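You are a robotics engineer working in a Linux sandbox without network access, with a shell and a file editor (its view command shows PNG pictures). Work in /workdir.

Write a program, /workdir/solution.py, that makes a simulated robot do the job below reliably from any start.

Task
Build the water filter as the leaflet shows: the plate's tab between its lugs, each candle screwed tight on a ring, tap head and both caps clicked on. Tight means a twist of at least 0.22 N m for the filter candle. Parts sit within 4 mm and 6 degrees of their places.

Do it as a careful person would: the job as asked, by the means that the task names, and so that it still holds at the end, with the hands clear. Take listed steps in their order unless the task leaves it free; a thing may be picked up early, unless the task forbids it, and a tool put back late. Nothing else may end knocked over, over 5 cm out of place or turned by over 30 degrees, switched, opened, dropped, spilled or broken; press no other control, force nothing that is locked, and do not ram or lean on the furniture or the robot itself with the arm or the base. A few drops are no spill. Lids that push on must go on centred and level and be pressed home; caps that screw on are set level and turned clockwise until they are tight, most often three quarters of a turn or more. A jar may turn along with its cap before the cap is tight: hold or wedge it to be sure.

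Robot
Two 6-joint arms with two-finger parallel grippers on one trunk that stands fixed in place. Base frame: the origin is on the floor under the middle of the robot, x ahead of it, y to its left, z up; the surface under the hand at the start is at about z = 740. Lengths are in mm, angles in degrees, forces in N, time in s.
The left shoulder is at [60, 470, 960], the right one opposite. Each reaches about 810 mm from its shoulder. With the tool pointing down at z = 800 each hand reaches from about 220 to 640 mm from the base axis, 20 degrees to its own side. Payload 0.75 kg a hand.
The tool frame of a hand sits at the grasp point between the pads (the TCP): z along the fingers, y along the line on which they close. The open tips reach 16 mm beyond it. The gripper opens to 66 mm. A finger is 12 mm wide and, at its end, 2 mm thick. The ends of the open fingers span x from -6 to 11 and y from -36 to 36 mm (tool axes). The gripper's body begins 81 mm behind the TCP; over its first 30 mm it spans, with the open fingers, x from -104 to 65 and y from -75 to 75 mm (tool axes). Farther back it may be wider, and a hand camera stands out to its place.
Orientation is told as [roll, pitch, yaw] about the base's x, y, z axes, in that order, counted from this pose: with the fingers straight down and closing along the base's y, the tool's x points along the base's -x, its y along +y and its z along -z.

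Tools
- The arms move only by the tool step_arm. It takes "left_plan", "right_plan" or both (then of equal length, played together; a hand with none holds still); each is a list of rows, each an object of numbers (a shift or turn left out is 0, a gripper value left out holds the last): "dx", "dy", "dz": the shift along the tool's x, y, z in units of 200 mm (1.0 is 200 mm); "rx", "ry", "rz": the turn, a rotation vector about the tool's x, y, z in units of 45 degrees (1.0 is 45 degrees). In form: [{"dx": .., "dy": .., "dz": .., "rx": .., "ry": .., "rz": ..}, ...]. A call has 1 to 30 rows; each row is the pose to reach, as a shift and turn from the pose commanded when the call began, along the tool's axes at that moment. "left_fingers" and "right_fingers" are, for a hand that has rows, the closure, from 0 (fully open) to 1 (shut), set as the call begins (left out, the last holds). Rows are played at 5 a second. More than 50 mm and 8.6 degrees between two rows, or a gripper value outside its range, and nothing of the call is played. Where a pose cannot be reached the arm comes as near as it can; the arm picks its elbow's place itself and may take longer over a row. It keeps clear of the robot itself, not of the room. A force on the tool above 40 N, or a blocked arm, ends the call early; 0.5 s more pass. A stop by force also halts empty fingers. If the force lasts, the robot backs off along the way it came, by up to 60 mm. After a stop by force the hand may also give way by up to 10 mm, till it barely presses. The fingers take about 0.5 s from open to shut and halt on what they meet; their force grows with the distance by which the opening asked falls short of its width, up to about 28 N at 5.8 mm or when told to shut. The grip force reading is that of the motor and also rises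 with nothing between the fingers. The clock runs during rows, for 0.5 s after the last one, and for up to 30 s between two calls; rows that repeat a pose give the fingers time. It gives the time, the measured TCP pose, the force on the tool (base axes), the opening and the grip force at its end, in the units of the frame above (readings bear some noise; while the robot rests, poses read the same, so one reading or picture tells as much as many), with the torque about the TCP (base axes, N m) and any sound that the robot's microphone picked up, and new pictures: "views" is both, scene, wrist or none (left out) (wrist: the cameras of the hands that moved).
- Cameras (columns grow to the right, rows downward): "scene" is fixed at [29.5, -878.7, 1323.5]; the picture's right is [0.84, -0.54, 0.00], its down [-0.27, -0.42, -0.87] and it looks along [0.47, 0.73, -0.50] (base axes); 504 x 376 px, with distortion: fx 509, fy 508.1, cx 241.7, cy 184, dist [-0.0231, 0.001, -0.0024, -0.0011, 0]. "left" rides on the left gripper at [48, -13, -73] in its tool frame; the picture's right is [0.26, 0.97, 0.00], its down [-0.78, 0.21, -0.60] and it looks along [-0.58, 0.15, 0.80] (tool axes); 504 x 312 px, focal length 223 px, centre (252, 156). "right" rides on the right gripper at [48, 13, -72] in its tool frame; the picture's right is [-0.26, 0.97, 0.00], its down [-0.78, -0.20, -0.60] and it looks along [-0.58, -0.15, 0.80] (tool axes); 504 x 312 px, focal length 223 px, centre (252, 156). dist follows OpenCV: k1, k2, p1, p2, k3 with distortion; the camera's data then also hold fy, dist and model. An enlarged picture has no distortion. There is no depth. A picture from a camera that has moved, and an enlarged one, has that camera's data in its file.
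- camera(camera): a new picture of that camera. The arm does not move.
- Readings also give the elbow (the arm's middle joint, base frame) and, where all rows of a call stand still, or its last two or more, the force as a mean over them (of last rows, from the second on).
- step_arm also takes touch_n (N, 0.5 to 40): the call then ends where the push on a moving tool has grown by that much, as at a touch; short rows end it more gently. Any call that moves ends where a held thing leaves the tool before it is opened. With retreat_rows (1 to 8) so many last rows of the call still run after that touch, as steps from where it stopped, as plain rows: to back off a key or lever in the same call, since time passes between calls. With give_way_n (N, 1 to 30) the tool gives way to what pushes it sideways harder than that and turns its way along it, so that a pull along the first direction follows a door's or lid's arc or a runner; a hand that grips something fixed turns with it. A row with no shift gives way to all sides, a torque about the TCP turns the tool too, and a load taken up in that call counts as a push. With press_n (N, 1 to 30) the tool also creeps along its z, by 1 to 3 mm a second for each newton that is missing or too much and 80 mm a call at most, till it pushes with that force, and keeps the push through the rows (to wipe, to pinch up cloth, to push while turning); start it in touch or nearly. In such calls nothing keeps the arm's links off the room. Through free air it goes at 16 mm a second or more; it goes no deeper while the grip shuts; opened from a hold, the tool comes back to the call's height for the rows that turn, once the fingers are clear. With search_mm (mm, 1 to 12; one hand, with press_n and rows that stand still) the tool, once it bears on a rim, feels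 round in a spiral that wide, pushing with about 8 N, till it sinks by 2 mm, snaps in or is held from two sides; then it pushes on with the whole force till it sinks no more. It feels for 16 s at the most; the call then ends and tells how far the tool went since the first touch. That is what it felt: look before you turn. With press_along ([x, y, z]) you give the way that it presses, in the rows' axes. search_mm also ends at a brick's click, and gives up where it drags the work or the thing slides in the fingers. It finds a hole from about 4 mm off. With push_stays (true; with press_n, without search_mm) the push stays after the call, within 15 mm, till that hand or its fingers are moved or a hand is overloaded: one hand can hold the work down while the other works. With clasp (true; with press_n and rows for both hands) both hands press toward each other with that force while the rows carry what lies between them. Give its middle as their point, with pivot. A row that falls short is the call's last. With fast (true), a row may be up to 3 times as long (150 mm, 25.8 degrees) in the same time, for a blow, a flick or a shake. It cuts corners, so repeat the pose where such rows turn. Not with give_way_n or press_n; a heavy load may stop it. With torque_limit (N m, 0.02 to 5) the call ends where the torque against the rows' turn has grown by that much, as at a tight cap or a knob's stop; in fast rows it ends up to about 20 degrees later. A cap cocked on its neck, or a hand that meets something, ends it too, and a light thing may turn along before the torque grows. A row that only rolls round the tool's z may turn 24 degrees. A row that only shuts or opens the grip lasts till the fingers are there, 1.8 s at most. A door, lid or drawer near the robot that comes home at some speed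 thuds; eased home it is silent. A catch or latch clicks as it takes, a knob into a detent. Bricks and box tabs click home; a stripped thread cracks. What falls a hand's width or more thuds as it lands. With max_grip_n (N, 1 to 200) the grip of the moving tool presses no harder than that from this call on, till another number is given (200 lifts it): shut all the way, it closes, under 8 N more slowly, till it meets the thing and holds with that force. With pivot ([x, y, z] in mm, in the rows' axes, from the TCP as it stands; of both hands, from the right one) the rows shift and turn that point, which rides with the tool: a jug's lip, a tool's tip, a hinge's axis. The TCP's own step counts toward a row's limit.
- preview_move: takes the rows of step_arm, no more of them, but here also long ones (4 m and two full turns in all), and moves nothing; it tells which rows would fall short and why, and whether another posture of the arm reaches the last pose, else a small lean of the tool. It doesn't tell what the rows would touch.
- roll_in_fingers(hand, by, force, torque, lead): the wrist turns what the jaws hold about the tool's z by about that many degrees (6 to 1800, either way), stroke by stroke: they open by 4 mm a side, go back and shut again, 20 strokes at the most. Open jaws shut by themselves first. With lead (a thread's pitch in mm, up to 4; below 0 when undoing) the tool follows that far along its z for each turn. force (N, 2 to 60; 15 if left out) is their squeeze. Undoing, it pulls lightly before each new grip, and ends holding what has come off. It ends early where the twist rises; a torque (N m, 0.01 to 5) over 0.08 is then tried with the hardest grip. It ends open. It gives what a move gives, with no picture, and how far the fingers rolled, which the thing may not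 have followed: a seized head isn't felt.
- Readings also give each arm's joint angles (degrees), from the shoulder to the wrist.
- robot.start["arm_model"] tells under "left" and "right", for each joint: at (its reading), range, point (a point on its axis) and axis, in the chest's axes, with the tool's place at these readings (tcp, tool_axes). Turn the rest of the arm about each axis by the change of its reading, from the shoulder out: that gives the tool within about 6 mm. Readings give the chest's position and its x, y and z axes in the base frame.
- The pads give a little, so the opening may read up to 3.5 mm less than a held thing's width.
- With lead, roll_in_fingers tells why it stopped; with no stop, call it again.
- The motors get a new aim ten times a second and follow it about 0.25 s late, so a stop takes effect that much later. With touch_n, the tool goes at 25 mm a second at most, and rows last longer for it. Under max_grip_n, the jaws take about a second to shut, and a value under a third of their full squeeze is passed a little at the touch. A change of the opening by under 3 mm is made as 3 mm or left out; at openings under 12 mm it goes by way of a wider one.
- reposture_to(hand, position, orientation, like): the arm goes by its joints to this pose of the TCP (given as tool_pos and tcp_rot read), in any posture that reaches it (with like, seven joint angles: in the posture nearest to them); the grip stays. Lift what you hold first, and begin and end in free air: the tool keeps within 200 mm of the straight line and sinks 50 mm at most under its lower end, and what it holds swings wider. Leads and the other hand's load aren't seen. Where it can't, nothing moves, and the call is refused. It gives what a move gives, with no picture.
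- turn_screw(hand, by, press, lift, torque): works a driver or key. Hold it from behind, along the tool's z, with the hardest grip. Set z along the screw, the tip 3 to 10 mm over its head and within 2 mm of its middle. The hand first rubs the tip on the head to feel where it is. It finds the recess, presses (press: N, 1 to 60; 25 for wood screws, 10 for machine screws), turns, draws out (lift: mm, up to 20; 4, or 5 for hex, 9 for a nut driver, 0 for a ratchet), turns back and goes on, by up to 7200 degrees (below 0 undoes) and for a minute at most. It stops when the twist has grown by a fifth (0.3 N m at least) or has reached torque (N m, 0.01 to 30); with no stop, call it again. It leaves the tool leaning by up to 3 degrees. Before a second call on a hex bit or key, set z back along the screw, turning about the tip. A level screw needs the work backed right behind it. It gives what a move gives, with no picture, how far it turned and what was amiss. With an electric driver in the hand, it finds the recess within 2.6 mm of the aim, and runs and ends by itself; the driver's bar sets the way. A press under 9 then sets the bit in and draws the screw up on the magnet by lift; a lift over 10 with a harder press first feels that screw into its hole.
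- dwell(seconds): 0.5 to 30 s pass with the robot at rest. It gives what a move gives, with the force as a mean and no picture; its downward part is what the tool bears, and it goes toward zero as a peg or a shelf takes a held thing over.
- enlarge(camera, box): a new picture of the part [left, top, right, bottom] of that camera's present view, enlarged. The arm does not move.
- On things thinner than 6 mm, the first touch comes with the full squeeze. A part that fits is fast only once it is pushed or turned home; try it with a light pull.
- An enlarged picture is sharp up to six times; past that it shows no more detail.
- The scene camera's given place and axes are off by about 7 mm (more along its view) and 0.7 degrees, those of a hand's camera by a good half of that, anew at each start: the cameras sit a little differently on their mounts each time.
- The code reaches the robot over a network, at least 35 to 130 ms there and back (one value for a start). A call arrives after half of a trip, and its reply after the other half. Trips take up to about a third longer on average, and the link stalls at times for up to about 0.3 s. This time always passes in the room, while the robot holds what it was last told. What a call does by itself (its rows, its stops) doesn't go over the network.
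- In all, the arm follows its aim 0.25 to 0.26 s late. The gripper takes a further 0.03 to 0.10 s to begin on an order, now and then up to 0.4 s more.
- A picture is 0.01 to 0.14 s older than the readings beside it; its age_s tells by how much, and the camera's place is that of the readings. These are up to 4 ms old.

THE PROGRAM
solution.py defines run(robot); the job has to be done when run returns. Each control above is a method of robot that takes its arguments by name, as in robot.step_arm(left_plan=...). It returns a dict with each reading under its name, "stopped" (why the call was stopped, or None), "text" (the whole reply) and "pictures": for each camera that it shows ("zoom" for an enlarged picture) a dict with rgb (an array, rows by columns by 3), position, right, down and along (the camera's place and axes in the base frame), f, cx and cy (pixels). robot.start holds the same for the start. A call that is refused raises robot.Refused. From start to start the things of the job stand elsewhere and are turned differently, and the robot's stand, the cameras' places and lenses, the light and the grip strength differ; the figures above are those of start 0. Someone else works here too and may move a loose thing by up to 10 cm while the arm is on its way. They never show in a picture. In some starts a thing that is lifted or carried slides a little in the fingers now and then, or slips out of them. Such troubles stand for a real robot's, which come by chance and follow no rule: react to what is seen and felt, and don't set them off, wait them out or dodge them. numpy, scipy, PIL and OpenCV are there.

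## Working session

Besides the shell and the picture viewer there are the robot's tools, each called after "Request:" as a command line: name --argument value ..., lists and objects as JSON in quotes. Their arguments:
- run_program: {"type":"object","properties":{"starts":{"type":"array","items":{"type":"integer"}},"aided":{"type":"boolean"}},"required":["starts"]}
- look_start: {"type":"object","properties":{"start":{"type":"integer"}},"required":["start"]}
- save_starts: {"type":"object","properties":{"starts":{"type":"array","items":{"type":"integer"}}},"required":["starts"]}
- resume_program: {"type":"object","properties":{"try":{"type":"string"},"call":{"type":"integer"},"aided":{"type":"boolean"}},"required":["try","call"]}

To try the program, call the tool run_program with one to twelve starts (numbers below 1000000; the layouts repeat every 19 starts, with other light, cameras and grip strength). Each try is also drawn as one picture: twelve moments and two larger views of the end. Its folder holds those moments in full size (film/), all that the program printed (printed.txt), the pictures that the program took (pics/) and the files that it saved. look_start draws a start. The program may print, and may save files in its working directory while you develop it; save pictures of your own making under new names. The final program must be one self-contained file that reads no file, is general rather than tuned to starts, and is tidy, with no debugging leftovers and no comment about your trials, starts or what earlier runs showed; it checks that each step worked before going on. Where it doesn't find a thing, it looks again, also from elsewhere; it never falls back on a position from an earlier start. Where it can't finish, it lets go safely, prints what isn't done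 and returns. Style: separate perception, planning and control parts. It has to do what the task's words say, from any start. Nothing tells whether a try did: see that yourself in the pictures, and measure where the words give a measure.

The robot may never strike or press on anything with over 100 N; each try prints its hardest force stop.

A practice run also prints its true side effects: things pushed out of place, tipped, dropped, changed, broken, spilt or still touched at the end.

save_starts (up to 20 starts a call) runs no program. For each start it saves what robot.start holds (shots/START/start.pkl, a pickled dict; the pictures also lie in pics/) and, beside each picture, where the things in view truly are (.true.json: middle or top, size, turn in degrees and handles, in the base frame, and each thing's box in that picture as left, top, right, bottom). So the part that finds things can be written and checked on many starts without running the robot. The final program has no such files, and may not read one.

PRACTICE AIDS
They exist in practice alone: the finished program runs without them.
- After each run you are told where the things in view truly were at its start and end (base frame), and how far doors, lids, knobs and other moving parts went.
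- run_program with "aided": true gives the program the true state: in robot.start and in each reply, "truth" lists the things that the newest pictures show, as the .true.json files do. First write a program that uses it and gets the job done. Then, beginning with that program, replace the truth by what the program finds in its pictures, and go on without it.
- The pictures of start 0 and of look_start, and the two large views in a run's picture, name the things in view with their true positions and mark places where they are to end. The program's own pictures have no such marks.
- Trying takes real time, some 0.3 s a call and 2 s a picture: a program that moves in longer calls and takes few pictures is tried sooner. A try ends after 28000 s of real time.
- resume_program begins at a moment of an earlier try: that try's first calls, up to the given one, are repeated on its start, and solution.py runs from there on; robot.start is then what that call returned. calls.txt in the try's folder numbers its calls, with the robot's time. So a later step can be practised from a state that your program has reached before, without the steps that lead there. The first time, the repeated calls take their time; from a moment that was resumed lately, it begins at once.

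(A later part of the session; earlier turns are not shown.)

```bash
cd /workdir/src2; cat shapes.py find.py
```

```text
from geom import *

# =============================================================================
# Perception: pictures, shapes and their edges
# =============================================================================

EDGE_CONTRAST = 12.0  # the step in grey levels that counts as half an edge
CHANCE = 0.25  # the mean response along edges that are not there, in a busy picture
EDGE_WORTH = 0.2  # neighbouring edge points err together, so each counts for less than one


class View:
    """A picture without distortion, with its camera's pose and what hides parts of it."""

    def __init__(self, picture, camera_pose=None):
        self.f, self.cx, self.cy = float(picture["f"]), float(picture["cx"]), float(picture["cy"])
        rgb = np.asarray(picture["rgb"], np.uint8)
        if picture.get("dist") is not None:
            lens = np.array([[self.f, 0, self.cx - 0.5], [0, picture.get("fy", self.f), self.cy - 0.5], [0, 0, 1]])
            ideal = lens.copy()
            ideal[1, 1] = self.f
            rgb = cv2.undistort(rgb, lens, np.asarray(picture["dist"], float), None, ideal)
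        if camera_pose is None:
            axes = np.c_[picture["right"], picture["down"], picture["along"]]
            camera_pose = pose(picture["position"], Rotation.from_matrix(axes).as_matrix())
        self.rgb, self.pose = rgb, camera_pose
        self.height, self.width = rgb.shape[:2]
        self.hidden = np.zeros(rgb.shape[:2], np.uint8)
        self.blockers = []
        self.smooth = cv2.GaussianBlur(rgb.astype(np.float32), (0, 0), 0.7)

    @property
    def eye(self):
        return self.pose[:3, 3]

    def depth(self, points):
        return (np.asarray(points, float) - self.eye) @ self.pose[:3, 2]

    def project(self, points):
        local = (np.asarray(points, float) - self.eye) @ self.pose[:3, :3]
        return self.f * local[..., :2] / np.maximum(local[..., 2:], 1.0) + [self.cx, self.cy]

    def rays(self, pixels):
        flat = (np.asarray(pixels, float) - [self.cx, self.cy]) / self.f
        return np.concatenate([flat, np.ones_like(flat[..., :1])], -1) @ self.pose[:3, :3].T

    def on_level(self, pixels, z):
        rays = self.rays(pixels)
        return self.eye + rays * ((z - self.eye[2]) / np.minimum(rays[..., 2], -1e-3))[..., None]

    def within(self, pixels, border):
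        u, v = pixels[..., 0], pixels[..., 1]
        return (u > border) & (u < self.width - border) & (v > border) & (v < self.height - border)

    def shows(self, pixels, border=3):
        rows, columns = np.clip(pixels[..., 1], 0, self.height - 1), np.clip(pixels[..., 0], 0, self.width - 1)
        return self.within(pixels, border) & (self.hidden[rows.astype(int), columns.astype(int)] == 0)

    def sees(self, points):
        """Which points no other known thing stands in front of."""
        free = np.ones(len(points), bool)
        for shape, T in self.blockers:
            to_local = inverse(T)
            eye = apply(to_local, self.eye)
            rays = apply(to_local, points) - eye
            near = np.linalg.norm(np.cross(unit(rays), shape.centre - eye), axis=1) < shape.size
            if near.any() and not shape.clear:
                free[near] &= (1.0 - shape.cast(eye, rays[near])[0]) * np.linalg.norm(rays[near], axis=1) < 2.0
        return free

    def colours(self, pixels):
        grid = np.atleast_3d(pixels.reshape(len(pixels), -1, 2) - 0.5).astype(np.float32)
        found = cv2.remap(self.smooth, grid[..., 0], grid[..., 1], cv2.INTER_LINEAR, borderMode=cv2.BORDER_REPLICATE)
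        return found.reshape(pixels.shape[:-1] + (3,))

    def box_round(self, points, margin):
        """The box of the view's own proportions that holds the points; None if that is about the whole view."""
        size = vec(self.width, self.height)
        pixels = np.clip(self.project(points), 0.0, size)
        border = margin * self.f / max(float(np.median(self.depth(points))), 30.0)
        low, high = pixels.min(0) - border, pixels.max(0) + border
        share = max(((high - low) / size).max(), 1.0 / 6.0)
        if share > 0.9:
            return None
        corner = np.clip((low + high - size * share) / 2, 0.0, size * (1.0 - share))
        return np.r_[corner, corner + size * share]

    def hide_edges(self, shape, T, margin):
        """Masks the lines that a known thing draws in the view, lest they be taken for another's."""
        if self.depth(apply(T, shape.centre)) > 20.0:
            radius = margin * self.f / self.depth(apply(T, shape.centre))
            for pixel in Edges(shape, T, self, count=4.0 * shape.size / margin).in_picture(T)[0]:
                cv2.circle(self.hidden, tuple(pixel.astype(int).tolist()), int(radius + 1.5), 1, -1)

    def hide(self, points, margin=1.0):
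        """Marks the convex hull of these points as hiding what lies behind it."""
        points = points[self.depth(points) > 3.0]
        if len(points) < 3:
            return
        hull = cv2.convexHull(np.clip(self.project(points), -2e4, 2e4).astype(np.int32))
        cv2.fillConvexPoly(self.hidden, hull, 1)
        thickness = int(2 * margin * self.f / np.median(self.depth(points)))
        cv2.polylines(self.hidden, [hull], True, 1, int(np.clip(thickness, 1, 100)))


def creases(profile):
    """The corners of a profile that are sharp enough to show as a line."""
    corners = np.array(profile, float)
    slopes = [heading(step) for step in np.diff(corners, axis=0)]
    bends = [90.0] + [abs(wrap(b - a)) for a, b in zip(slopes, slopes[1:])] + [90.0]
    return [tuple(corner) for corner, bend in zip(corners, bends) if bend > 22.0 and corner[0] > 0]


class Shape:
    """A part's surface, made of upright bodies of revolution and boxes.

    A lathe is (colour, (x, y) of its axis, profile of (radius, z) corners);
    a box is (colour, lowest corner, highest corner).
    """

    def __init__(self, lathes=(), boxes=(), clear=False):
        self.lathes, self.boxes, self.clear = lathes, boxes, clear
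        bands = [(x, y, *a, *b) for _, (x, y), profile in lathes for a, b in zip(profile, profile[1:])]
        self.bands = np.array(bands, float).reshape(-1, 6)
        self.rings = np.array(sorted({(x, y, *corner) for _, (x, y), profile in lathes for corner in creases(profile)}), float)
        self.face_colours = np.array([c for c, _, profile in lathes for _ in profile[1:]] + [b[0] for b in boxes] + [""])
        corners = np.array([(i, j, k) for i in (0, 1) for j in (0, 1) for k in (0, 1)])
        pairs = [(a, b) for a in range(8) for b in range(a) if np.abs(corners[a] - corners[b]).sum() == 1]
        solids = [np.where(corners, high, low).astype(float) for _, low, high in boxes]
        self.lines = np.array([(s[a], s[b]) for s in solids for a, b in pairs], float).reshape(-1, 2, 3)
        self.hull = np.vstack([circle(r, z, 16) + [x, y, 0] for _, (x, y), profile in lathes for r, z in profile] + solids)
        self.centre = vec(0.0, 0.0, (self.hull[:, 2].min() + self.hull[:, 2].max()) / 2)
        self.size = float(np.linalg.norm(self.hull - self.centre, axis=1).max())
        self.skin = self._skin(max(8.0, self.size / 6))

    def _skin(self, spacing):
        points = [self.lines.reshape(-1, 3), self.lines.mean(1)]
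        for x, y, r0, z0, r1, z1 in self.bands:
            for share in np.linspace(0.0, 1.0, int(np.hypot(r1 - r0, z1 - z0) / spacing) + 2):
                r, z = r0 + share * (r1 - r0), z0 + share * (z1 - z0)
                points.append(circle(r, z, int(2 * np.pi * r / spacing) + 1) + [x, y, 0])
        points = np.vstack(points)
        return points[np.unique(np.round(points / spacing * 1.5), axis=0, return_index=True)[1]]

    def distance(self, points):
        """How far each point is from the surface."""
        x, y, r0, z0, r1, z1 = self.bands.T[:, None, :]
        r, z = np.hypot(points[:, :1] - x, points[:, 1:2] - y) - r0, points[:, 2:] - z0
        share = np.clip((r * (r1 - r0) + z * (z1 - z0)) / ((r1 - r0) ** 2 + (z1 - z0) ** 2), 0.0, 1.0)
        nearest = np.hypot(r - share * (r1 - r0), z - share * (z1 - z0)).min(1, initial=np.inf)
        for _, low, high in self.boxes:
            nearest = np.minimum(nearest, np.linalg.norm(points - np.clip(points, low, high), axis=1))
        return nearest

    def cast(self, origin, rays):
        """For each ray the share of its length at which it first meets a face, and that face's number."""
        x, y, r0, z0, r1, z1 = self.bands.T[:, None, :]
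        dx, dy, dz = rays.T[:, :, None]
        ox, oy, oz = origin[0] - x, origin[1] - y, origin[2]
        flat = np.abs(z1 - z0) < 1e-6
        with np.errstate(all="ignore"):
            slope = (r1 - r0) / np.where(flat, 1.0, z1 - z0)
            reach = r0 + slope * (oz - z0)
            a = dx * dx + dy * dy - (slope * dz) ** 2
            b = ox * dx + oy * dy - reach * slope * dz
            root = np.sqrt(b * b - a * (ox * ox + oy * oy - reach * reach))
            shares = np.full(a.shape, np.inf)
            for t in ((-b - root) / a, (-b + root) / a):
                z = oz + t * dz
                shares = np.where(((z - z0) * (z - z1) <= 0) & (t > 0) & (t < shares), t, shares)
            t = (z0 - oz) / dz
            r = np.hypot(ox + t * dx, oy + t * dy)
            shares = np.where(flat, np.where(((r - r0) * (r - r1) <= 0) & (t > 0), t, np.inf), shares)
            for _, low, high in self.boxes:
                t0, t1 = (low - origin) / rays, (high - origin) / rays
                near, far = np.minimum(t0, t1).max(1), np.maximum(t0, t1).min(1)
                shares = np.c_[shares, np.where((near <= far) & (near > 0), near, np.inf)]
        first = shares.min(1)
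        return first, np.where(np.isfinite(first), shares.argmin(1), -1)

    def edges(self, eye, spacing):
        """Points and tangents of the creases and outlines that can be seen from the eye."""
        points, tangents = [], []

        def add_line(a, b):
            count = int(round(norm(b - a) / spacing))
            if count:
                points.append(a + (b - a) * ((np.arange(count) + 0.5) / count)[:, None])
                tangents.append(np.tile(unit(b - a), (count, 1)))

        for x, y, r, z in self.rings:
            around = circle(1.0, 0.0, int(np.clip(2 * np.pi * r / spacing, 8, 160)))
            points.append(around * r + [x, y, z])
            tangents.append(np.c_[-around[:, 1], around[:, 0], around[:, 2]])
        for x, y, r0, z0, r1, z1 in self.bands:
            if abs(z1 - z0) > 1e-6:
                away = eye - [x, y, 0]
                cosine = (r0 + (r1 - r0) / (z1 - z0) * (eye[2] - z0)) / max(norm(away[:2]), 1e-6)
                for side in (-1, 1) if abs(cosine) < 1 else ():
                    out = bearing(heading(away) + side * np.degrees(np.arccos(cosine)))
                    add_line(out * (r0 + 0.02) + [x, y, z0], out * (r1 + 0.02) + [x, y, z1])
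        for a, b in self.lines:
            add_line(a, b)
        points, tangents = np.vstack(points), np.vstack(tangents)
        if self.clear:
            return points, tangents
        rays = points - eye
        seen = (1.0 - self.cast(eye, rays)[0]) * np.linalg.norm(rays, axis=1) < 0.3
        return points[seen], tangents[seen]


def joined(placed):
    """One shape made of several, each given with its upright pose in the frame of the whole."""
    lathes = [(colour, apply(T, [*axis, 0.0])[:2], [(r, z + T[2, 3]) for r, z in profile])
              for shape, T in placed for colour, axis, profile in shape.lathes if not shape.clear]
    return Shape(lathes, [(colour, low + place_of(T), high + place_of(T)) for shape, T in placed for colour, low, high in shape.boxes])


class Edges:
    """The edge points of a shape that one view shows, in the shape's own frame."""

    def __init__(self, shape, T, view, count=60):
        self.view = view
        eye = apply(inverse(T), view.eye)
        pixel = max(view.depth(apply(T, shape.centre)), 20.0) / view.f
        spacing = max(min(shape.size, 200 * pixel) * 2 * np.pi / count, 2.0 * pixel)
        self.points, self.tangents = shape.edges(eye, spacing)
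        self.total = len(self.points)
        pixels, normals = self.in_picture(T)
        keep = view.shows(pixels + 2 * normals) & view.shows(pixels - 2 * normals) & (view.depth(apply(T, self.points)) > 10)
        keep &= view.sees(apply(T, self.points))
        self.points, self.tangents = self.points[keep], self.tangents[keep]

    def in_picture(self, T):
        pixels = self.view.project(apply(T, self.points))
        along = unit(self.view.project(apply(T, self.points + 0.05 * self.tangents)) - pixels)
        return pixels, np.c_[-along[:, 1], along[:, 0]]

    def responses(self, T, reach):
        """How much of an edge the picture has at each step along each point's normal."""
        pixels, normals = self.in_picture(T)
        steps = np.arange(-reach - 2, reach + 3, dtype=float)
        along = np.c_[normals[:, 1], -normals[:, 0]][:, None]
        spots = pixels[:, None] + steps[None, :, None] * normals[:, None]
        left, middle, right = (self.view.colours(spots + k * along) for k in (-1.0, 0.0, 1.0))
        across = np.linalg.norm((left + middle + right)[:, 2:] - (left + middle + right)[:, :-2], axis=2) / 3
        lengthwise = np.linalg.norm(right - left, axis=2)[:, 1:-1]
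        before, here, after = across[:, :-2], across[:, 1:-1], across[:, 2:]
        peak = (here >= before) & (here > after) & self.view.shows(spots[:, 2:-2], 1)
        offsets = steps[2:-2] + np.where(peak, 0.5 * (after - before) / np.maximum(2 * here - before - after, 1e-3), 0)
        aligned = here ** 2 / (here ** 2 + (3.0 * lengthwise[:, 1:-1]) ** 2 + 1e-6)
        return pixels, normals, offsets, peak * aligned * here ** 2 / (here ** 2 + EDGE_CONTRAST ** 2)


class Fit:
    """A fitted pose, the mean response along its edges, and how many and what share of them are in view.

    For the calibration it also holds what the picture alone tells: the pose of the shape's
    middle in the camera's frame, and the information matrix of that pose along the base axes.
    """

    def __init__(self, T, score, count, share, seen, information):
        self.pose, self.score, self.count, self.share, self.seen, self.information = T, score, count, share, seen, information

    @property
    def gain(self):
        """How much more of the picture's edges the fit explains than chance would."""
        return (self.score - CHANCE) * self.count


def edge_equations(edges, T, pivot, sigma):
    """Normal equations for a shift (mm) and a turn about the pivot (degrees), and the summed response."""
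    view = edges.view
    if len(edges.points) < 3:
        return np.zeros((6, 6)), np.zeros(6), 0.0
    pixels, normals, offsets, strength = edges.responses(T, int(np.ceil(2.5 * sigma)))
    weights = strength * np.exp(-0.5 * (offsets / sigma) ** 2)
    total = weights.sum(1)
    miss = (weights * offsets).sum(1) / (total + 1e-6)
    trust = total / (total + 0.25) / (sigma ** 2 + (weights * offsets ** 2).sum(1) / (total + 1e-6) - miss ** 2)
    world = apply(T, edges.points)
    flat = (pixels - [view.cx, view.cy]) / view.f
    pull = np.c_[normals, -(normals * flat).sum(1)] @ view.pose[:3, :3].T * (view.f / view.depth(world))[:, None]
    jacobian = np.c_[pull, np.radians(np.cross(world - pivot, pull))]
    weighted = jacobian.T * trust * EDGE_WORTH
    return weighted @ jacobian, weighted @ miss, float(weights.max(1).sum())


def fit_shape(shape, start, view, spread, reach=6.0, prior=None, pivot=None):
    """Moves a shape from the start pose till its edges lie on those in the view.

    spread tells how far the pose may be from the prior (the start, if left out), as three shifts of
    the pivot and three turns about it along the base axes, or as a whole information matrix.
    """
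    prior = start if prior is None else prior
    pivot = shape.centre if pivot is None else pivot
    stiffness = np.diag(1.0 / np.asarray(spread, float) ** 2) if np.ndim(spread) == 1 else spread
    T, sigma = start, reach / 2.0
    while True:
        edges = Edges(shape, T, view)
        for _ in range(3):
            about = apply(T, pivot)
            information, pull, _ = edge_equations(edges, T, about, max(sigma, 0.8))
            drift = np.r_[about - apply(prior, pivot), rot_log(T[:3, :3] @ prior[:3, :3].T)]
            T = nudged(T, np.linalg.solve(information + stiffness, pull - stiffness @ drift), about)
        if sigma <= 0.8:
            break
        sigma *= 0.62
    middle = T @ pose(shape.centre)
    information, pull, response = edge_equations(edges, T, place_of(middle), 0.9)
    information += np.diag(1.0 / vec(50, 50, 50, 10, 10, 10) ** 2)
    seen = inverse(view.pose) @ nudged(middle, np.linalg.solve(information, pull), place_of(middle))
    count = len(edges.points)
    return Fit(T, response / max(count, 12), count, count / max(edges.total, 1), seen, information)


def slide_search(shape, T, view, reach, keep=3):
    """Poses, best first, at which the shape's edges match when it is slid across the view by up to reach (mm)."""
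    edges = Edges(shape, T, view)
    centre = apply(T, shape.centre)
    if len(edges.points) < 6:
        return [T]
    per_mm = view.f / max(view.depth(centre), 20.0)
    scale = min(1.0, 28.0 / (shape.size * per_mm), 45.0 / (reach * per_mm))
    span = int(np.ceil(reach * per_mm * scale))
    maps = direction_maps(view, scale)
    maps = np.pad(maps, ((0, 0), (span, span), (span, span)), constant_values=CHANCE)
    pixels, normals = edges.in_picture(T)
    bins = np.round(np.arctan2(normals[:, 1], normals[:, 0]) / np.pi * len(maps)).astype(int) % len(maps)
    votes = np.zeros((2 * span + 1, 2 * span + 1), np.float32)
    for k, (u, v) in zip(bins, (pixels * scale).astype(int)):
        votes += maps[k, v:v + 2 * span + 1, u:u + 2 * span + 1]
    rows, columns = np.nonzero(votes >= cv2.dilate(votes, np.ones((5, 5))))
    best = np.argsort(-votes[rows, columns])[:keep]
    spot = view.project(centre)
    found = []
    for shift in (np.c_[columns, rows][best] - span) / scale:
        found.append(turned(T, rot_between(view.rays(spot), view.rays(spot + shift)), view.eye))
    return found


def direction_maps(view, scale, bins=12):
    """Edge responses of a shrunken view, one map for each direction of the edge's normal."""
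    size = (int(np.ceil(view.width * scale)), int(np.ceil(view.height * scale)))
    small = cv2.GaussianBlur(cv2.resize(view.rgb, size, interpolation=cv2.INTER_AREA).astype(np.float32), (0, 0), 0.6)
    gx, gy = cv2.Sobel(small, cv2.CV_32F, 1, 0) / 4, cv2.Sobel(small, cv2.CV_32F, 0, 1) / 4
    xx, xy, yy = (gx * gx).sum(2), (gx * gy).sum(2), (gy * gy).sum(2)
    power = xx + yy + 1e-6
    strength = power / (power + (1.6 * EDGE_CONTRAST) ** 2)
    hidden = cv2.resize(view.hidden, size, interpolation=cv2.INTER_NEAREST) > 0
    maps = []
    for a in np.arange(bins) * np.pi / bins:
        c, s = np.float32(np.cos(a)), np.float32(np.sin(a))
        aligned = (c * c * xx + 2 * c * s * xy + s * s * yy) / power
        maps.append(np.where(hidden, np.float32(CHANCE), cv2.GaussianBlur(strength * aligned ** 4, (0, 0), 0.6)))
    return np.array(maps)
from parts import *

# =============================================================================
# Perception: telling a part by its edges and colours, and searching pictures for it
# =============================================================================

PLAIN = 0.13  # the mean of an edge map where there is nothing in particular
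TILTED = (8.0, 22.0)  # about how far a wide and a narrow part lean when they hang over the board's edge
TILE = 90.0  # over this width a shape keeps its outline well enough


def ramp(values, zero, one):
    return np.clip((values - zero) / (one - zero), 0.0, 1.0)


def likeness(colours, name):
    """How well each colour goes with a name, from 0 to 1, under any of the usual lights."""
    red, green, blue = colours.T
    light, cool, warm = colours.mean(1), (blue - red) / (blue + red + 20.0), (red - green) / (red + green + 20.0)
    if name == "blue":
        return ramp(cool, 0.08, 0.18)
    if name == "red":
        return ramp(warm, 0.12, 0.2)
    if name in ("white", "beige"):
        return ramp(light, *((70.0, 115.0) if name == "white" else (110.0, 160.0))) * ramp(np.abs(cool), 0.28, 0.17)
    if name == "grey":
        return ramp(light, 55.0, 90.0) * ramp(np.abs(cool), 0.17, 0.1)
    return ramp(np.abs(cool), 0.4, 0.22)


def colour_match(shape, T, view):
    """How well the view has the shape's colours where its faces would show."""
    outline = view.project(apply(T, shape.hull))
    low, high = np.maximum(outline.min(0), 0.0), np.minimum(outline.max(0), [view.width, view.height])
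    pixels = np.stack(np.meshgrid(*np.linspace(low, high, 26).T), -1).reshape(-1, 2)
    eye, rays = apply(inverse(T), view.eye), view.rays(pixels) @ T[:3, :3]
    depths, faces = shape.cast(eye, rays)
    shown = (faces >= 0) & view.shows(pixels)
    shown[shown] = view.sees(apply(T, eye + rays[shown] * depths[shown, None]))
    colours, names = view.colours(pixels), np.where(shown, shape.face_colours[faces], "")
    named = [(name, names == name) for name in set(names) - {""}]
    matches = [(likeness(colours[where], name).mean(), min(where.sum(), 30)) for name, where in named]
    return 1.0 if shape.clear or not matches else float(np.average([m[0] for m in matches], weights=[m[1] for m in matches]))


def best_fit(shape, guesses, view, slack, spread, pivot=None, reach=0.0):
    """The best fit within some slack (mm) of any of the guesses; its score counts edges and colours.

    reach (mm) is how far single edges may still be off when the shape as a whole has been slid into place.
    """
    keep = 3 if len(guesses) < 4 else 1
    pixels = float(np.clip(reach * view.f / view.depth(apply(guesses[0], shape.centre)), 6.0, 20.0))
    fits = [fit_shape(shape, T, view, spread, pixels, guess, pivot)
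            for guess in guesses for T in slide_search(shape, guess, view, slack, keep) + [guess] * (keep > 1)]
    for fit in fits:
        fit.score *= min(1.0, 0.2 + colour_match(shape, fit.pose, view))
    return max(fits, key=lambda fit: fit.gain)


def tab_score(T, view):
    """How well the view shows the plate's tab at this pose, which is all that tells one third of a turn from the next."""
    edges = Edges(TAB, T, view, count=300)
    return edge_equations(edges, T, place_of(T), 2.0)[2] / max(edges.total, 1) * colour_match(TAB, T, view)


@functools.lru_cache(maxsize=4000)
def outline_from(shape, direction):
    return shape.edges(shape.centre + unit(direction) * max(350.0, 3.0 * shape.size), shape.size / 6.0)


class Evidence:
    """A view with its edge maps at several scales."""

    def __init__(self, view):
        self.view, self.maps = view, {}

    def worth(self, points):
        """How well the view shows some points."""
        depths = self.view.depth(points)
        return float((self.view.shows(self.view.project(points)) * (depths > 60.0) / np.maximum(depths, 300.0)).mean())

    def votes(self, shape, T, offsets, step):
        """For the shape at pose T, shifted by each offset: how much more response its edges have than a plain top."""
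        view = self.view
        points, tangents = outline_from(shape, tuple(np.round(7.0 * unit(apply(inverse(T), view.eye) - shape.centre))))
        points, tangents = apply(T, points), tangents @ T[:3, :3].T
        along_edge = view.project(points + 0.05 * tangents) - view.project(points)
        scale = 2.0 ** np.clip(np.round(np.log2(1.4 * norm(place_of(T) - view.eye) / (step * view.f))), -4, 0)
        if scale not in self.maps:
            self.maps[scale] = direction_maps(view, scale)
        maps = self.maps[scale]
        bins = np.round(np.arctan2(along_edge[:, 0], -along_edge[:, 1]) / np.pi * len(maps)).astype(int) % len(maps)
        pixels = view.project(points + offsets[:, None])
        shown = view.shows(pixels)
        u, v = (np.where(shown[..., None], pixels, 0.0) * scale).astype(int).transpose(2, 0, 1)
        return ((maps[bins, v, u] - PLAIN) * shown).sum(1)


def turns_of(T, step):
    return [T @ pose(R=rot_z(angle)) for angle in np.arange(0.0, 360.0, step)]


def leaning(shape, lean, step):
    return [rest_pose(shape, np.zeros(3), lean, yaw) for yaw in np.arange(0.0, 360.0, step if lean < 180.0 else 360.0)]


class Sweep:
    """Views of the table, in which parts are looked for one after the other."""

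    def __init__(self, views, ground):
        self.evidence, self.ground = [Evidence(view) for view in views], ground

    def explain(self, shape, T):
        """Takes a known thing out of the search."""
        for e in [] if shape.clear else self.evidence:
            e.view.hide(apply(T, shape.hull), 2.0)

    def _best_views(self, points, count):
        worths = [e.worth(points) for e in self.evidence]
        return [self.evidence[k] for k in np.argsort(worths)[::-1][:count] if worths[k] > 0.0]

    def candidates(self, shape, rests, middle, half, count=1, step=None, views=5, level=None):
        """The best poses, each after its score, for a shape in one of its rests within a rectangle on the table."""
        step = step or float(np.clip(shape.size / 10.0, 2.5, 8.0))
        spots = np.stack(np.meshgrid(*[np.arange(m - h, m + h, step) for m, h in zip(middle, half)], [0.0]), -1)[:, :, 0]
        spots[..., 2] = self.ground(spots) if level is None else level
        scores, side = np.zeros((len(rests),) + spots.shape[:2]), int(TILE / step)
        for row in range(0, spots.shape[0], side):
            for column in range(0, spots.shape[1], side):
                tile = spots[row:row + side, column:column + side]
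                centre = tile.mean((0, 1))
                offsets = tile.reshape(-1, 3) - centre
                for e in self._best_views(centre + (shape.hull[::7] + offsets[::29, None]).reshape(-1, 3), views):
                    votes = [e.votes(shape, shifted(rest, centre), offsets, step) for rest in rests]
                    scores[:, row:row + side, column:column + side] += np.reshape(votes, (-1,) + tile.shape[:2])
        best, found = scores.max(0), []
        for _ in range(count):
            row, column = np.unravel_index(best.argmax(), best.shape)
            found.append((float(best[row, column]), shifted(rests[scores[:, row, column].argmax()], spots[row, column])))
            best[np.linalg.norm(spots - spots[row, column], axis=2) < 0.6 * shape.size + 6.0] = -np.inf
        return found

    def board(self, near):
        shape = SHAPES["board"]
        rests = [pose(R=rot_z(yaw)) for yaw in np.arange(-15.0, 16.0, 2.0)]
        rough = self.candidates(shape, rests, near, (260.0, 260.0), views=14, level=BOARD_TOP)[0][1]
        rests = [pose(R=rot_z(yaw_of(rough) + yaw)) for yaw in np.arange(-1.8, 1.9, 0.3)]
        return self.candidates(shape, rests, place_of(rough), (12.0, 12.0), step=2.0, views=24, level=BOARD_TOP)[0][1]

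    def proposals(self, kind, shape, middle, half, count, thorough):
        """For each of the likeliest places of a part, the poses that it may have there."""
        upright = [pose()] + ([pose(UP * HOLDERS[kind][1])] if kind in HOLDERS and HOLDERS[kind][1] else [])
        leans = OTHER_RESTS.get(kind, ())
        rests = turns_of(pose(), 90.0) if kind in KEYED else list(upright)
        if leans and (thorough or kind == "candle"):
            rests += leaning(shape, leans[0], 20.0 if shape.size > 40.0 else 40.0)
        for _, T in self.candidates(shape, rests, middle, half, count):
            spot, near = apply(T, shape.centre), (0.3 * min(shape.size, 60.0) + 8.0,) * 2
            groups = [(turns_of(pose(), 8.0) if kind in KEYED else upright, None)]
            groups += [(leaning(shape, lean, 400.0 / shape.size), None) for lean in leans if thorough or lean < 180.0]
            if kind not in KEYED and np.ptp(self.ground(spot + circle(shape.size))) > 1.0:
                groups.append((leaning(shape, TILTED[0] if shape.size > 60.0 else TILTED[1], 30.0), TABLE_TOP))
            found = [self.candidates(shape, rests, spot, near, level=level)[0] for rests, level in groups]
            best = max(score for score, _ in found)
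            if best > 0.0:
                yield [T for score, T in sorted(found, key=lambda f: -f[0]) if score > 0.7 * best]
```

```bash
cd /workdir/src2; cat arm.py room.py
```

```text
from kin import *
from calib import *

# =============================================================================
# Control: one arm
# =============================================================================

FULL_OPENING = 66.0
JOINT_STIFFNESS = vec(2.0, 2.8, 5.0, 1.0, 1.0, 0.3)  # N m per degree

# How far (degrees) a command has to lead each joint against friction and the arm's weight, when the joint
# rises and when it falls: a share for each of the arm's three levers, and a constant.
LAGS = np.array([
    [[0, 0, 0, 0.2], [-1.77, -0.66, -0.66, 0.33], [-0.38, -2.34, 0, 0.63], [0, 0, 0, 0.15], [0, 0, -1.1, 0.3], [0, 0, 0, 0.2]],
    [[0, 0, 0, -0.15], [-5.25, -2.79, -2.95, -0.61], [-0.27, -3.76, 0, 0.07], [0, 0, 0, -0.13], [0, 0, -1.1, -0.25],
     [0, 0, 0, -0.15]]])


def angles_to_axes(angles):
    return Rotation.from_euler("xyz", angles, degrees=True).as_matrix() @ FINGERS_DOWN


def axes_to_angles(R):
    return Rotation.from_matrix(R @ FINGERS_DOWN).as_euler("xyz", degrees=True)


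def row_for(step):
    return dict(zip(("dx", "dy", "dz", "rx", "ry", "rz"), np.r_[step[:3, 3] / 200.0, rot_log(step[:3, :3]) / 45.0].tolist()))


class Arm:
    """One arm with its gripper and camera. Its tool pose is the true one, as far as the calibration knows it."""

    def __init__(self, robot, side):
        self.robot, self.side = robot, side
        model, chest = robot.start["arm_model"][side], np.array(robot.start["chest position"])
        self.as_read, self.linkage = Linkage(model, chest), Linkage(model, chest)
        self.held, self.in_hand, self.grasp, self.weight, self.empty_opening = None, None, None, 0.0, 0.0
        self.trim, self.bare_trim, self.sounds = np.zeros((2, 6)), np.zeros((2, 6)), []
        self._note(robot.start)
        self._lose_aim()
        self.lens = View(robot.start["pictures"][side])
        self.given_mount = self.lens.pose = inverse(self.read) @ self.lens.pose
        self.finger_fit = sight_fingers(self.lens, self.opening)
        self.correct(np.zeros(len(ERROR_SPREAD)))

    def correct(self, errors):
        self.errors, self.linkage.offsets = errors, errors[:6]
        self.linkage.base = pose(self.linkage.shoulder + errors[6:9], rot([*errors[9:11], 0.0]))
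        self.mount = self.given_mount @ pose(errors[11:14], rot(errors[14:]))

    @property
    def tool(self):
        return self.linkage.forward(self.joints)

    @property
    def clicked(self):
        return any("snap" in sound or "click" in sound for sound in self.sounds)

    def _note(self, reply):
        self.joints = np.array(reply[self.side + "_joint angles"])[JOINTS]
        self._note_pose(pose(reply[self.side + "_tool_pos"], angles_to_axes(reply[self.side + "_tcp_rot"])))
        self.opening = reply[self.side + "_grip_width"]
        self.force = np.array(reply[self.side + "_contact_force"])
        self.moment = np.array(reply[self.side + "_moment"])
        self.sounds += [line for line in reply.get("text", "").splitlines() if line.startswith("heard")]
        return reply

    def _note_pose(self, read):
        """Takes the joints from the pose as read, which has finer digits than they have."""
        solved = self.as_read.inverse(read)
        self.read = read
        if solved is not None and np.abs(solved - self.joints).max() < 20.0:
            self.joints = solved

    def _lose_aim(self):
        self.aim, self.aim_known = self.read, False

    def lags(self, q):
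        """How far each joint's command has to lead the joint, when it rises and when it falls."""
        return LAGS @ np.r_[self.linkage.levers(q), 1.0] + self.trim + self.lead_for(q, UP * self.weight)

    def lead_for(self, q, force):
        """How far the joints' commands have to lead for the TCP to exert a force."""
        return np.degrees(self.linkage.jacobian(q)[:3].T @ force) / 1000.0 / JOINT_STIFFNESS if force.any() else 0.0

    def fix_aim(self):
        """Gives the arm an absolute command, so that the relative rows start from a known pose. Needs free air."""
        if not self.aim_known:
            aim = self.as_read.forward(self.joints + self.lags(self.joints).mean(0))
            try:
                self._note(self.robot.reposture_to(hand=self.side, position=place_of(aim).tolist(),
                                                   orientation=axes_to_angles(aim[:3, :3]).tolist()))
                self.aim, self.aim_known = aim, True
            except self.robot.Refused:
                pass

    def play(self, commands, **options):
        """Plays joint commands as rows; returns why they were stopped, if they were."""
        poses = [self.aim]
        for command in commands:
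            poses += between(poses[-1], self.as_read.forward(command), 48.0, 8.3)
        return self._play_poses(poses, options)

    def roll(self, angle, step=8.3, **options):
        """Turns the tool about its own axis and leaves the rest of the command as it is."""
        count = int(abs(angle) / step) + 1
        return self._play_poses([self.aim @ pose(R=rot_z(a)) for a in np.linspace(0.0, angle, count + 1)], options)

    def _play_poses(self, poses, options):
        for first in range(1, len(poses), 30):
            rows = [row_for(inverse(self.aim) @ T) for T in poses[first:first + 30]]
            reply = self._note(self.robot.step_arm(**{self.side + "_plan": rows}, **options))
            self.aim = poses[first + len(rows) - 1]
            if reply["stopped"] or "reach" in reply["text"]:
                self._lose_aim()
                return reply["stopped"] or "out of reach"
        return None

    def follow(self, path, learn=False, push=None, **options):
        """Goes along a joint path, with each command led by what friction, weight and a push will take from it."""
        at, way, commands = self.joints, np.zeros(6), []
        for q in path:
            moving = np.abs(q - at) > 0.05
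            way = np.where(moving, np.sign(q - at), way)
            rising, falling = self.lags(q)
            side = way.copy()
            if self.weight > 5.0:
                side[1:3] = np.where(way[1:3] == 0, 0.6 * way[2:0:-1], way[1:3])
            lead = (rising + falling + side * (rising - falling)) / 2 + (0.0 if push is None else self.lead_for(q, push))
            if not commands and len(path) > 1:
                commands.append(at + lead)
            at = np.where(moving, q, at)
            commands.append(at + lead)
        stopped = self.play(commands + commands[-1:], **options)
        if stopped:
            raise Setback(f"the {self.side} arm stopped: {stopped}")
        if learn:
            miss = np.clip(at - self.joints, -0.8, 0.8) * np.abs(way)
            self.trim += 0.3 * miss * np.where([way > 0, way < 0], 1.0, 0.5)

    def line(self, T, step=25.0):
        """The joint path of a straight line to a pose."""
        path = [self.linkage.inverse(X) for X in between(self.tool, T, step, 6.0)]
        if any(q is None for q in path):
            raise Setback(f"a pose is beyond the {self.side} arm's reach")
        return path

    def glide(self, T, step=25.0, **options):
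        self.follow(self.line(T, step), **options)

    def settle(self, T, within=0.6, tries=5):
        """Corrects the pose in free air till it is close enough; its height may be less exact."""
        for _ in range(tries):
            miss = difference(T, self.tool)
            if norm(miss[:3] * [1.0, 1.0, 0.4]) < within and norm(miss[3:]) < within:
                break
            self.glide(T, learn=True)

    def _work_fingers(self, closure, force):
        still = {self.side + "_plan": [{"dx": 0.0}] * 2, self.side + "_fingers": float(closure)}
        if self._note(self.robot.step_arm(**still, max_grip_n=force))["stopped"]:
            self._lose_aim()

    def open(self, width=FULL_OPENING):
        if abs(self.opening - width) > 3.0:
            self._work_fingers(1.0 - min(width, FULL_OPENING) / FULL_OPENING, 200)

    def shut(self, force=200):
        self._work_fingers(1.0, force)

    def feel_empty_grip(self):
        self.shut()
        self.empty_opening = self.opening

    def take(self, part, grasp):
        self.held, self.grasp, self.in_hand, self.bare_trim = part, grasp, inverse(self.tool) @ part.pose, self.trim.copy()
        self.sounds.clear()

    def release(self):
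        """Takes all push off the held part and opens the fingers."""
        self.held, self.trim, self.weight = None, self.bare_trim, 0.0
        if self.aim_known:
            self.play([self.joints + self.lags(self.joints).mean(0)] * 2)
        self.open(self.grasp.opening)

    def photograph(self, points=None, margin=0.0):
        """A view from the hand's camera with the fingers masked, enlarged to some points and a margin round them."""
        self.lens.pose = self.tool @ self.mount
        box = None if points is None else self.lens.box_round(points, margin)
        if box is None:
            view = View(self.robot.camera(camera=self.side)["pictures"][self.side])
        else:
            view = View(self.robot.enlarge(camera=self.side, box=box.tolist())["pictures"]["zoom"])
        self._note_pose(view.pose @ inverse(self.given_mount))
        return self.placed(view, self.tool)

    def placed(self, view, tool):
        """The view as the camera has it at this tool pose."""
        view.pose, view.hidden = tool @ self.mount, np.zeros_like(view.hidden)
        for piece in Fingers(self.opening).pieces():
            view.hide(apply(tool, piece), 0.8)
        return view
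from parts import *
from arm import *

# =============================================================================
# Planning: what is in the way
# =============================================================================

# Balls (x, y, z, radius) that cover a finger, y counted from its pad, and the rest of the hand, in the tool frame.
FINGER_BALLS = np.array([(x, y, z, r) for xs, y, z, r in [
    ((1, 6.5), 1, 14.2, 2.3), ((0, 7), 2.3, 8, 3.2), ((-3, 3, 9), 3.5, 1, 4), ((-5, 2, 9), 6, -8, 6),
    ((-7, 1, 9), 9, -19, 8), ((-8, 9), 12, -32, 11), ((-10, 4, 17), 14, -48, 13), ((-8, 12), 14, -68, 14)] for x in xs])
HAND_BALLS = np.array([(x, y, -98, 19) for x in (-15, 15) for y in (-60, -30, 0, 30, 60)] + [
    (0, 0, -125, 38), (0, 0, -160, 36), (0, 0, -200, 38), (48, -12, -78, 18), (48, 12, -78, 18), (35, 0, -95, 18),
    (-80, 0, -120, 32), (-50, 0, -135, 24)], float)
FOREARM_RADIUS = 38.0
CRUISE = 900.0  # hand and load travel above this height, which clears the loose parts even if they have been moved

# Furniture: the robot's own stand in the base frame, the leaflet and the wall behind the board in the board's frame.
ROBOT_STAND = Shape(boxes=[("", (-200, -600, 0), (205, 600, 825))])
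BACKGROUND = Shape(boxes=[("", (205, 30, -12), (400, 400, 230)), ("", (310, -1000, -12), (500, 1000, 800))])


# How far a part may be from the pose expected of it: shifts (mm) and turns (degrees) along the base axes.
STANDING = vec(30.0, 30.0, 0.6, 0.2, 0.2, 10.0)
SEATED = vec(30.0, 30.0, 1.0, 0.4, 0.4, 10.0)
LOOSE = vec(30.0, 30.0, 6.0, 6.0, 6.0, 10.0)


class Part:
    """A part as far as it is known. It is lost till it has been found, and has a seat once it is fitted."""

    def __init__(self, kind, T, shape=None):
        self.kind, self.shape = kind, shape or SHAPES[kind]
        self.seat, self.lost = None, True
        self.expect(T, LOOSE)

    def expect(self, T, spread):
        """Begins a new stay: earlier sightings no longer tell where the part is."""
        self.stay = Stay(self.shape, T, spread)

    def renew(self, T=None):
        """Begins a new stay that rests as the last one did, after the part may have slid."""
        T = self.pose if T is None else T
        self.expect(slid(self.stay.expected, T), self.stay.spread)
        self.stay.pose = T

    def rests_like(self, T, spread):
        """Takes the height and the lean that are expected in this stay from pose T."""
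        self.stay.expected, self.stay.spread = slid(T, self.pose), spread

    @property
    def pose(self):
        return self.stay.pose

    @property
    def centre(self):
        return apply(self.pose, self.shape.centre)

    @property
    def lean(self):
        return angle_between(axis_of(self.pose), UP)


class Room:
    """What is known to stand on the table."""

    def __init__(self):
        self.board, self.holders = None, []
        self.parts = [Part(kind, pose(UP * BOARD_TOP)) for kind in INVENTORY]

    def of_kind(self, kind):
        return [part for part in self.parts if part.kind == kind]

    def the(self, kind):
        return self.of_kind(kind)[0]

    def stack(self):
        return [part for part in self.parts if part.kind == "tank" or part.seat is not None]

    def datum(self):
        """The part of the filter that shows best from above."""
        return [part for part in self.stack() if part.kind in ("tank", "plate", "lid")][-1]

    def move_stack(self, before, after, without=()):
        """Moves the filter's parts along with one of them, which has slid from one pose to another."""
        for part in self.stack():
            if part not in without:
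                part.renew(slid(before, after) @ inverse(before) @ part.pose)

    def fog(self):
        """The height up to which the parts that are lost may stand anywhere."""
        return max([(part.pose[2, 3] if part.seat else BOARD_TOP) + part.shape.hull[:, 2].max()
                    for part in self.parts if part.lost], default=TABLE_TOP)

    def seat_pose(self, seat):
        return self.the(seat.carrier).pose @ pose(seat.place)

    def on_board(self, points):
        """The points in the board's frame."""
        return apply(inverse(self.board), points)

    def ground(self, points, margin=0.0):
        """The height of the board or the table under each point."""
        if self.board is None:
            return np.full(np.shape(points)[:-1], BOARD_TOP)
        over = (np.abs(self.on_board(points)[..., :2]) < BOARD_HALF + np.asarray(margin)[..., None]).all(-1)
        return np.where(over, BOARD_TOP, TABLE_TOP)

    def things(self, without=()):
        return ([(part.shape, part.pose) for part in self.parts if part not in without and not part.lost]
                + [(shape, pose([*stay.pose[:2, 3], BOARD_TOP])) for shape, stay in self.holders])

    def obstacles(self, without=()):
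        behind = [] if self.board is None else [(BACKGROUND, self.board)]
        return self.things(without) + [(ROBOT_STAND, pose())] + behind


def gap_to(obstacles, points, radii, enough=40.0):
    """The smallest gap between some balls and the obstacles, if it is less than enough."""
    for shape, T in obstacles:
        local = apply(inverse(T), points)
        near = np.linalg.norm(local - shape.centre, axis=1) - radii < shape.size + enough
        if near.any():
            enough = min(enough, float((shape.distance(local[near]) - radii[near]).min()))
    return enough


def arm_balls(arm, q, opening):
    """Centres and radii of the balls that cover the fingers, the hand and the forearm, in that order."""
    elbow, wrist, tool = arm.linkage.chain(q)
    finger = FINGER_BALLS + [0.0, opening / 2, 0.0, 0.0]
    hand = np.vstack([finger, finger * [1, -1, 1, 1], HAND_BALLS])
    forearm = np.linspace(wrist, elbow, 8)[1:]
    return np.vstack([apply(tool, hand[:, :3]), forearm]), np.r_[hand[:, 3], np.full(len(forearm), FOREARM_RADIUS)]


def posture(arm, T):
    """Joint angles for a tool pose, if they are well clear of the joints' ends and of singular postures."""
    q = arm.linkage.inverse(T)
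    if q is None:
        return None
    low, high = arm.linkage.limits.T
    inside = ((q > low + 4.0) & (q < high - 4.0)).all()
    return q if inside and 28.0 < q[2] < 150.0 and abs(q[3]) < 115.0 and q[4] > 14.0 else None


def loaded_balls(arm, q, opening=None, load=None):
    """The arm's balls, and the points of a load (part, pose in the tool frame) or else of what it holds."""
    points, radii = arm_balls(arm, q, arm.opening if opening is None else opening)
    part, in_hand = load or (arm.held, arm.in_hand)
    if part is None:
        return points, radii
    skin = apply(arm.linkage.forward(q) @ in_hand, part.shape.skin)
    return np.vstack([points, skin]), np.r_[radii, np.zeros(len(skin))]


def lowest(arm, q):
    points, radii = loaded_balls(arm, q)
    return float((points[:, 2] - radii).min())


def free_gap(room, arm, q, opening=None, load=None):
    """The gap that the arm and its load have to everything that is known, at this posture."""
    points, radii = loaded_balls(arm, q, opening, load)
    above = float((points[:, 2] - radii - room.ground(points, radii + 10.0)).min())
    return min(above, gap_to(room.obstacles([load[0] if load else arm.held]), points, radii))


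def joint_line(a, b, step=4.0):
    count = int(np.abs((b - a) * [1.0, 1.0, 1.0, 0.7, 0.7, 0.55]).max() / step) + 1
    return list(np.linspace(a, b, count + 1)[1:])


def route(room, arm, goal):
    """A joint path from the arm's posture to the goal that keeps as clear and as high as its two ends allow."""
    start, floor = arm.joints, max(CRUISE, room.fog() + 15.0)
    ends = [(place_of(arm.linkage.forward(q)), min(free_gap(room, arm, q) - 2.0, 28.0)) for q in (start, goal)]

    def clear(a, b):
        for q in joint_line(a, b, 2.0):
            tcp = place_of(arm.linkage.forward(q))
            if free_gap(room, arm, q) < min([28.0] + [gap + 0.1 * norm(tcp - end) for end, gap in ends]):
                return False
            if lowest(arm, q) < floor and min(norm((tcp - end)[:2]) for end, _ in ends) > 70.0:
                return False
        return True

    def ways_out(q):
        """Paths that lift the tool from a posture, higher and higher, drawn in to the shoulder where they must."""
        path, T = [q], arm.linkage.forward(q)
        inward = unit((arm.linkage.shoulder - place_of(T)) * [1.0, 1.0, 0.0])
        yield path
        for _ in range(14):
            for shift in (UP * 30.0, UP * 25.0 + inward * 15.0, UP * 15.0 + inward * 25.0):
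                higher = posture(arm, shifted(T, shift))
                if higher is not None and clear(path[-1], higher):
                    path, T = path + [higher], shifted(T, shift)
                    break
            else:
                return
            yield path

    if clear(start, goal):
        return joint_line(start, goal)
    outs, ins = list(ways_out(start)), list(ways_out(goal))

    def height(path):
        return arm.linkage.forward(path[-1])[2, 3]

    levels = np.arange(min(height(outs[0]), height(ins[0])) + 30.0, max(height(outs[-1]), height(ins[-1])) + 30.0, 30.0)
    tried = set()
    for level in levels:
        out, into = (min(paths, key=lambda path: abs(height(path) - level)) for paths in (outs, ins))
        if (len(out), len(into)) not in tried:
            tried.add((len(out), len(into)))
            if clear(out[-1], into[-1]):
                return out[1:] + joint_line(out[-1], into[-1]) + into[-2::-1]
    rng = np.random.default_rng(0)
    for _ in range(60):
        via = (outs[-1][-1] + ins[-1][-1]) / 2 + rng.normal(size=6) * [15, 15, 15, 5, 10, 5] + [0, -15, 0, 0, 0, 0]
        if posture(arm, arm.linkage.forward(via)) is not None and clear(outs[-1][-1], via) and clear(via, ins[-1][-1]):
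            return outs[-1][1:] + joint_line(outs[-1][-1], via) + joint_line(via, ins[-1][-1]) + ins[-1][-2::-1]
    raise Setback(f"the {arm.side} arm has no free way")


def look_pose(arm, target, distance, R):
    """The tool pose with these axes whose camera has the target at that distance, just short of the fingertips."""
    eye = place_of(arm.mount)
    sight = unit(vec(0.0, 0.0, 62.0) - eye)
    return pose(target - R @ (eye + sight * distance), R)


def find_look(room, arm, target, distance, wish=(0.0, 10.0, 0.0)):
    """A free posture that looks at the target, as near as may be to the wished side, tilt and roll."""
    ahead = heading(target - arm.linkage.shoulder)
    options = [(side, tilt, wish[2] * share, far) for side in (-40, -20, 0, 20, 40) for tilt in range(-20, 61, 10)
               for share in (1.0, 0.5) for far in (1.0, 1.3, 1.7, 2.2)]
    options.sort(key=lambda o: abs(o[0] - wish[0]) / 2 + abs(o[1] - wish[1]) + abs(o[2] - wish[2]) / 3 + 50 * (o[3] - 1))
    for side, tilt, roll, far in options:
        q = posture(arm, look_pose(arm, target, distance * far, tool_axes(ahead + side, tilt) @ rot_z(roll)))
        if q is not None and lowest(arm, q) > room.fog() + 20.0 and free_gap(room, arm, q) > 30.0:
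            return q
    raise Setback(f"the {arm.side} arm finds no place to look from")
```

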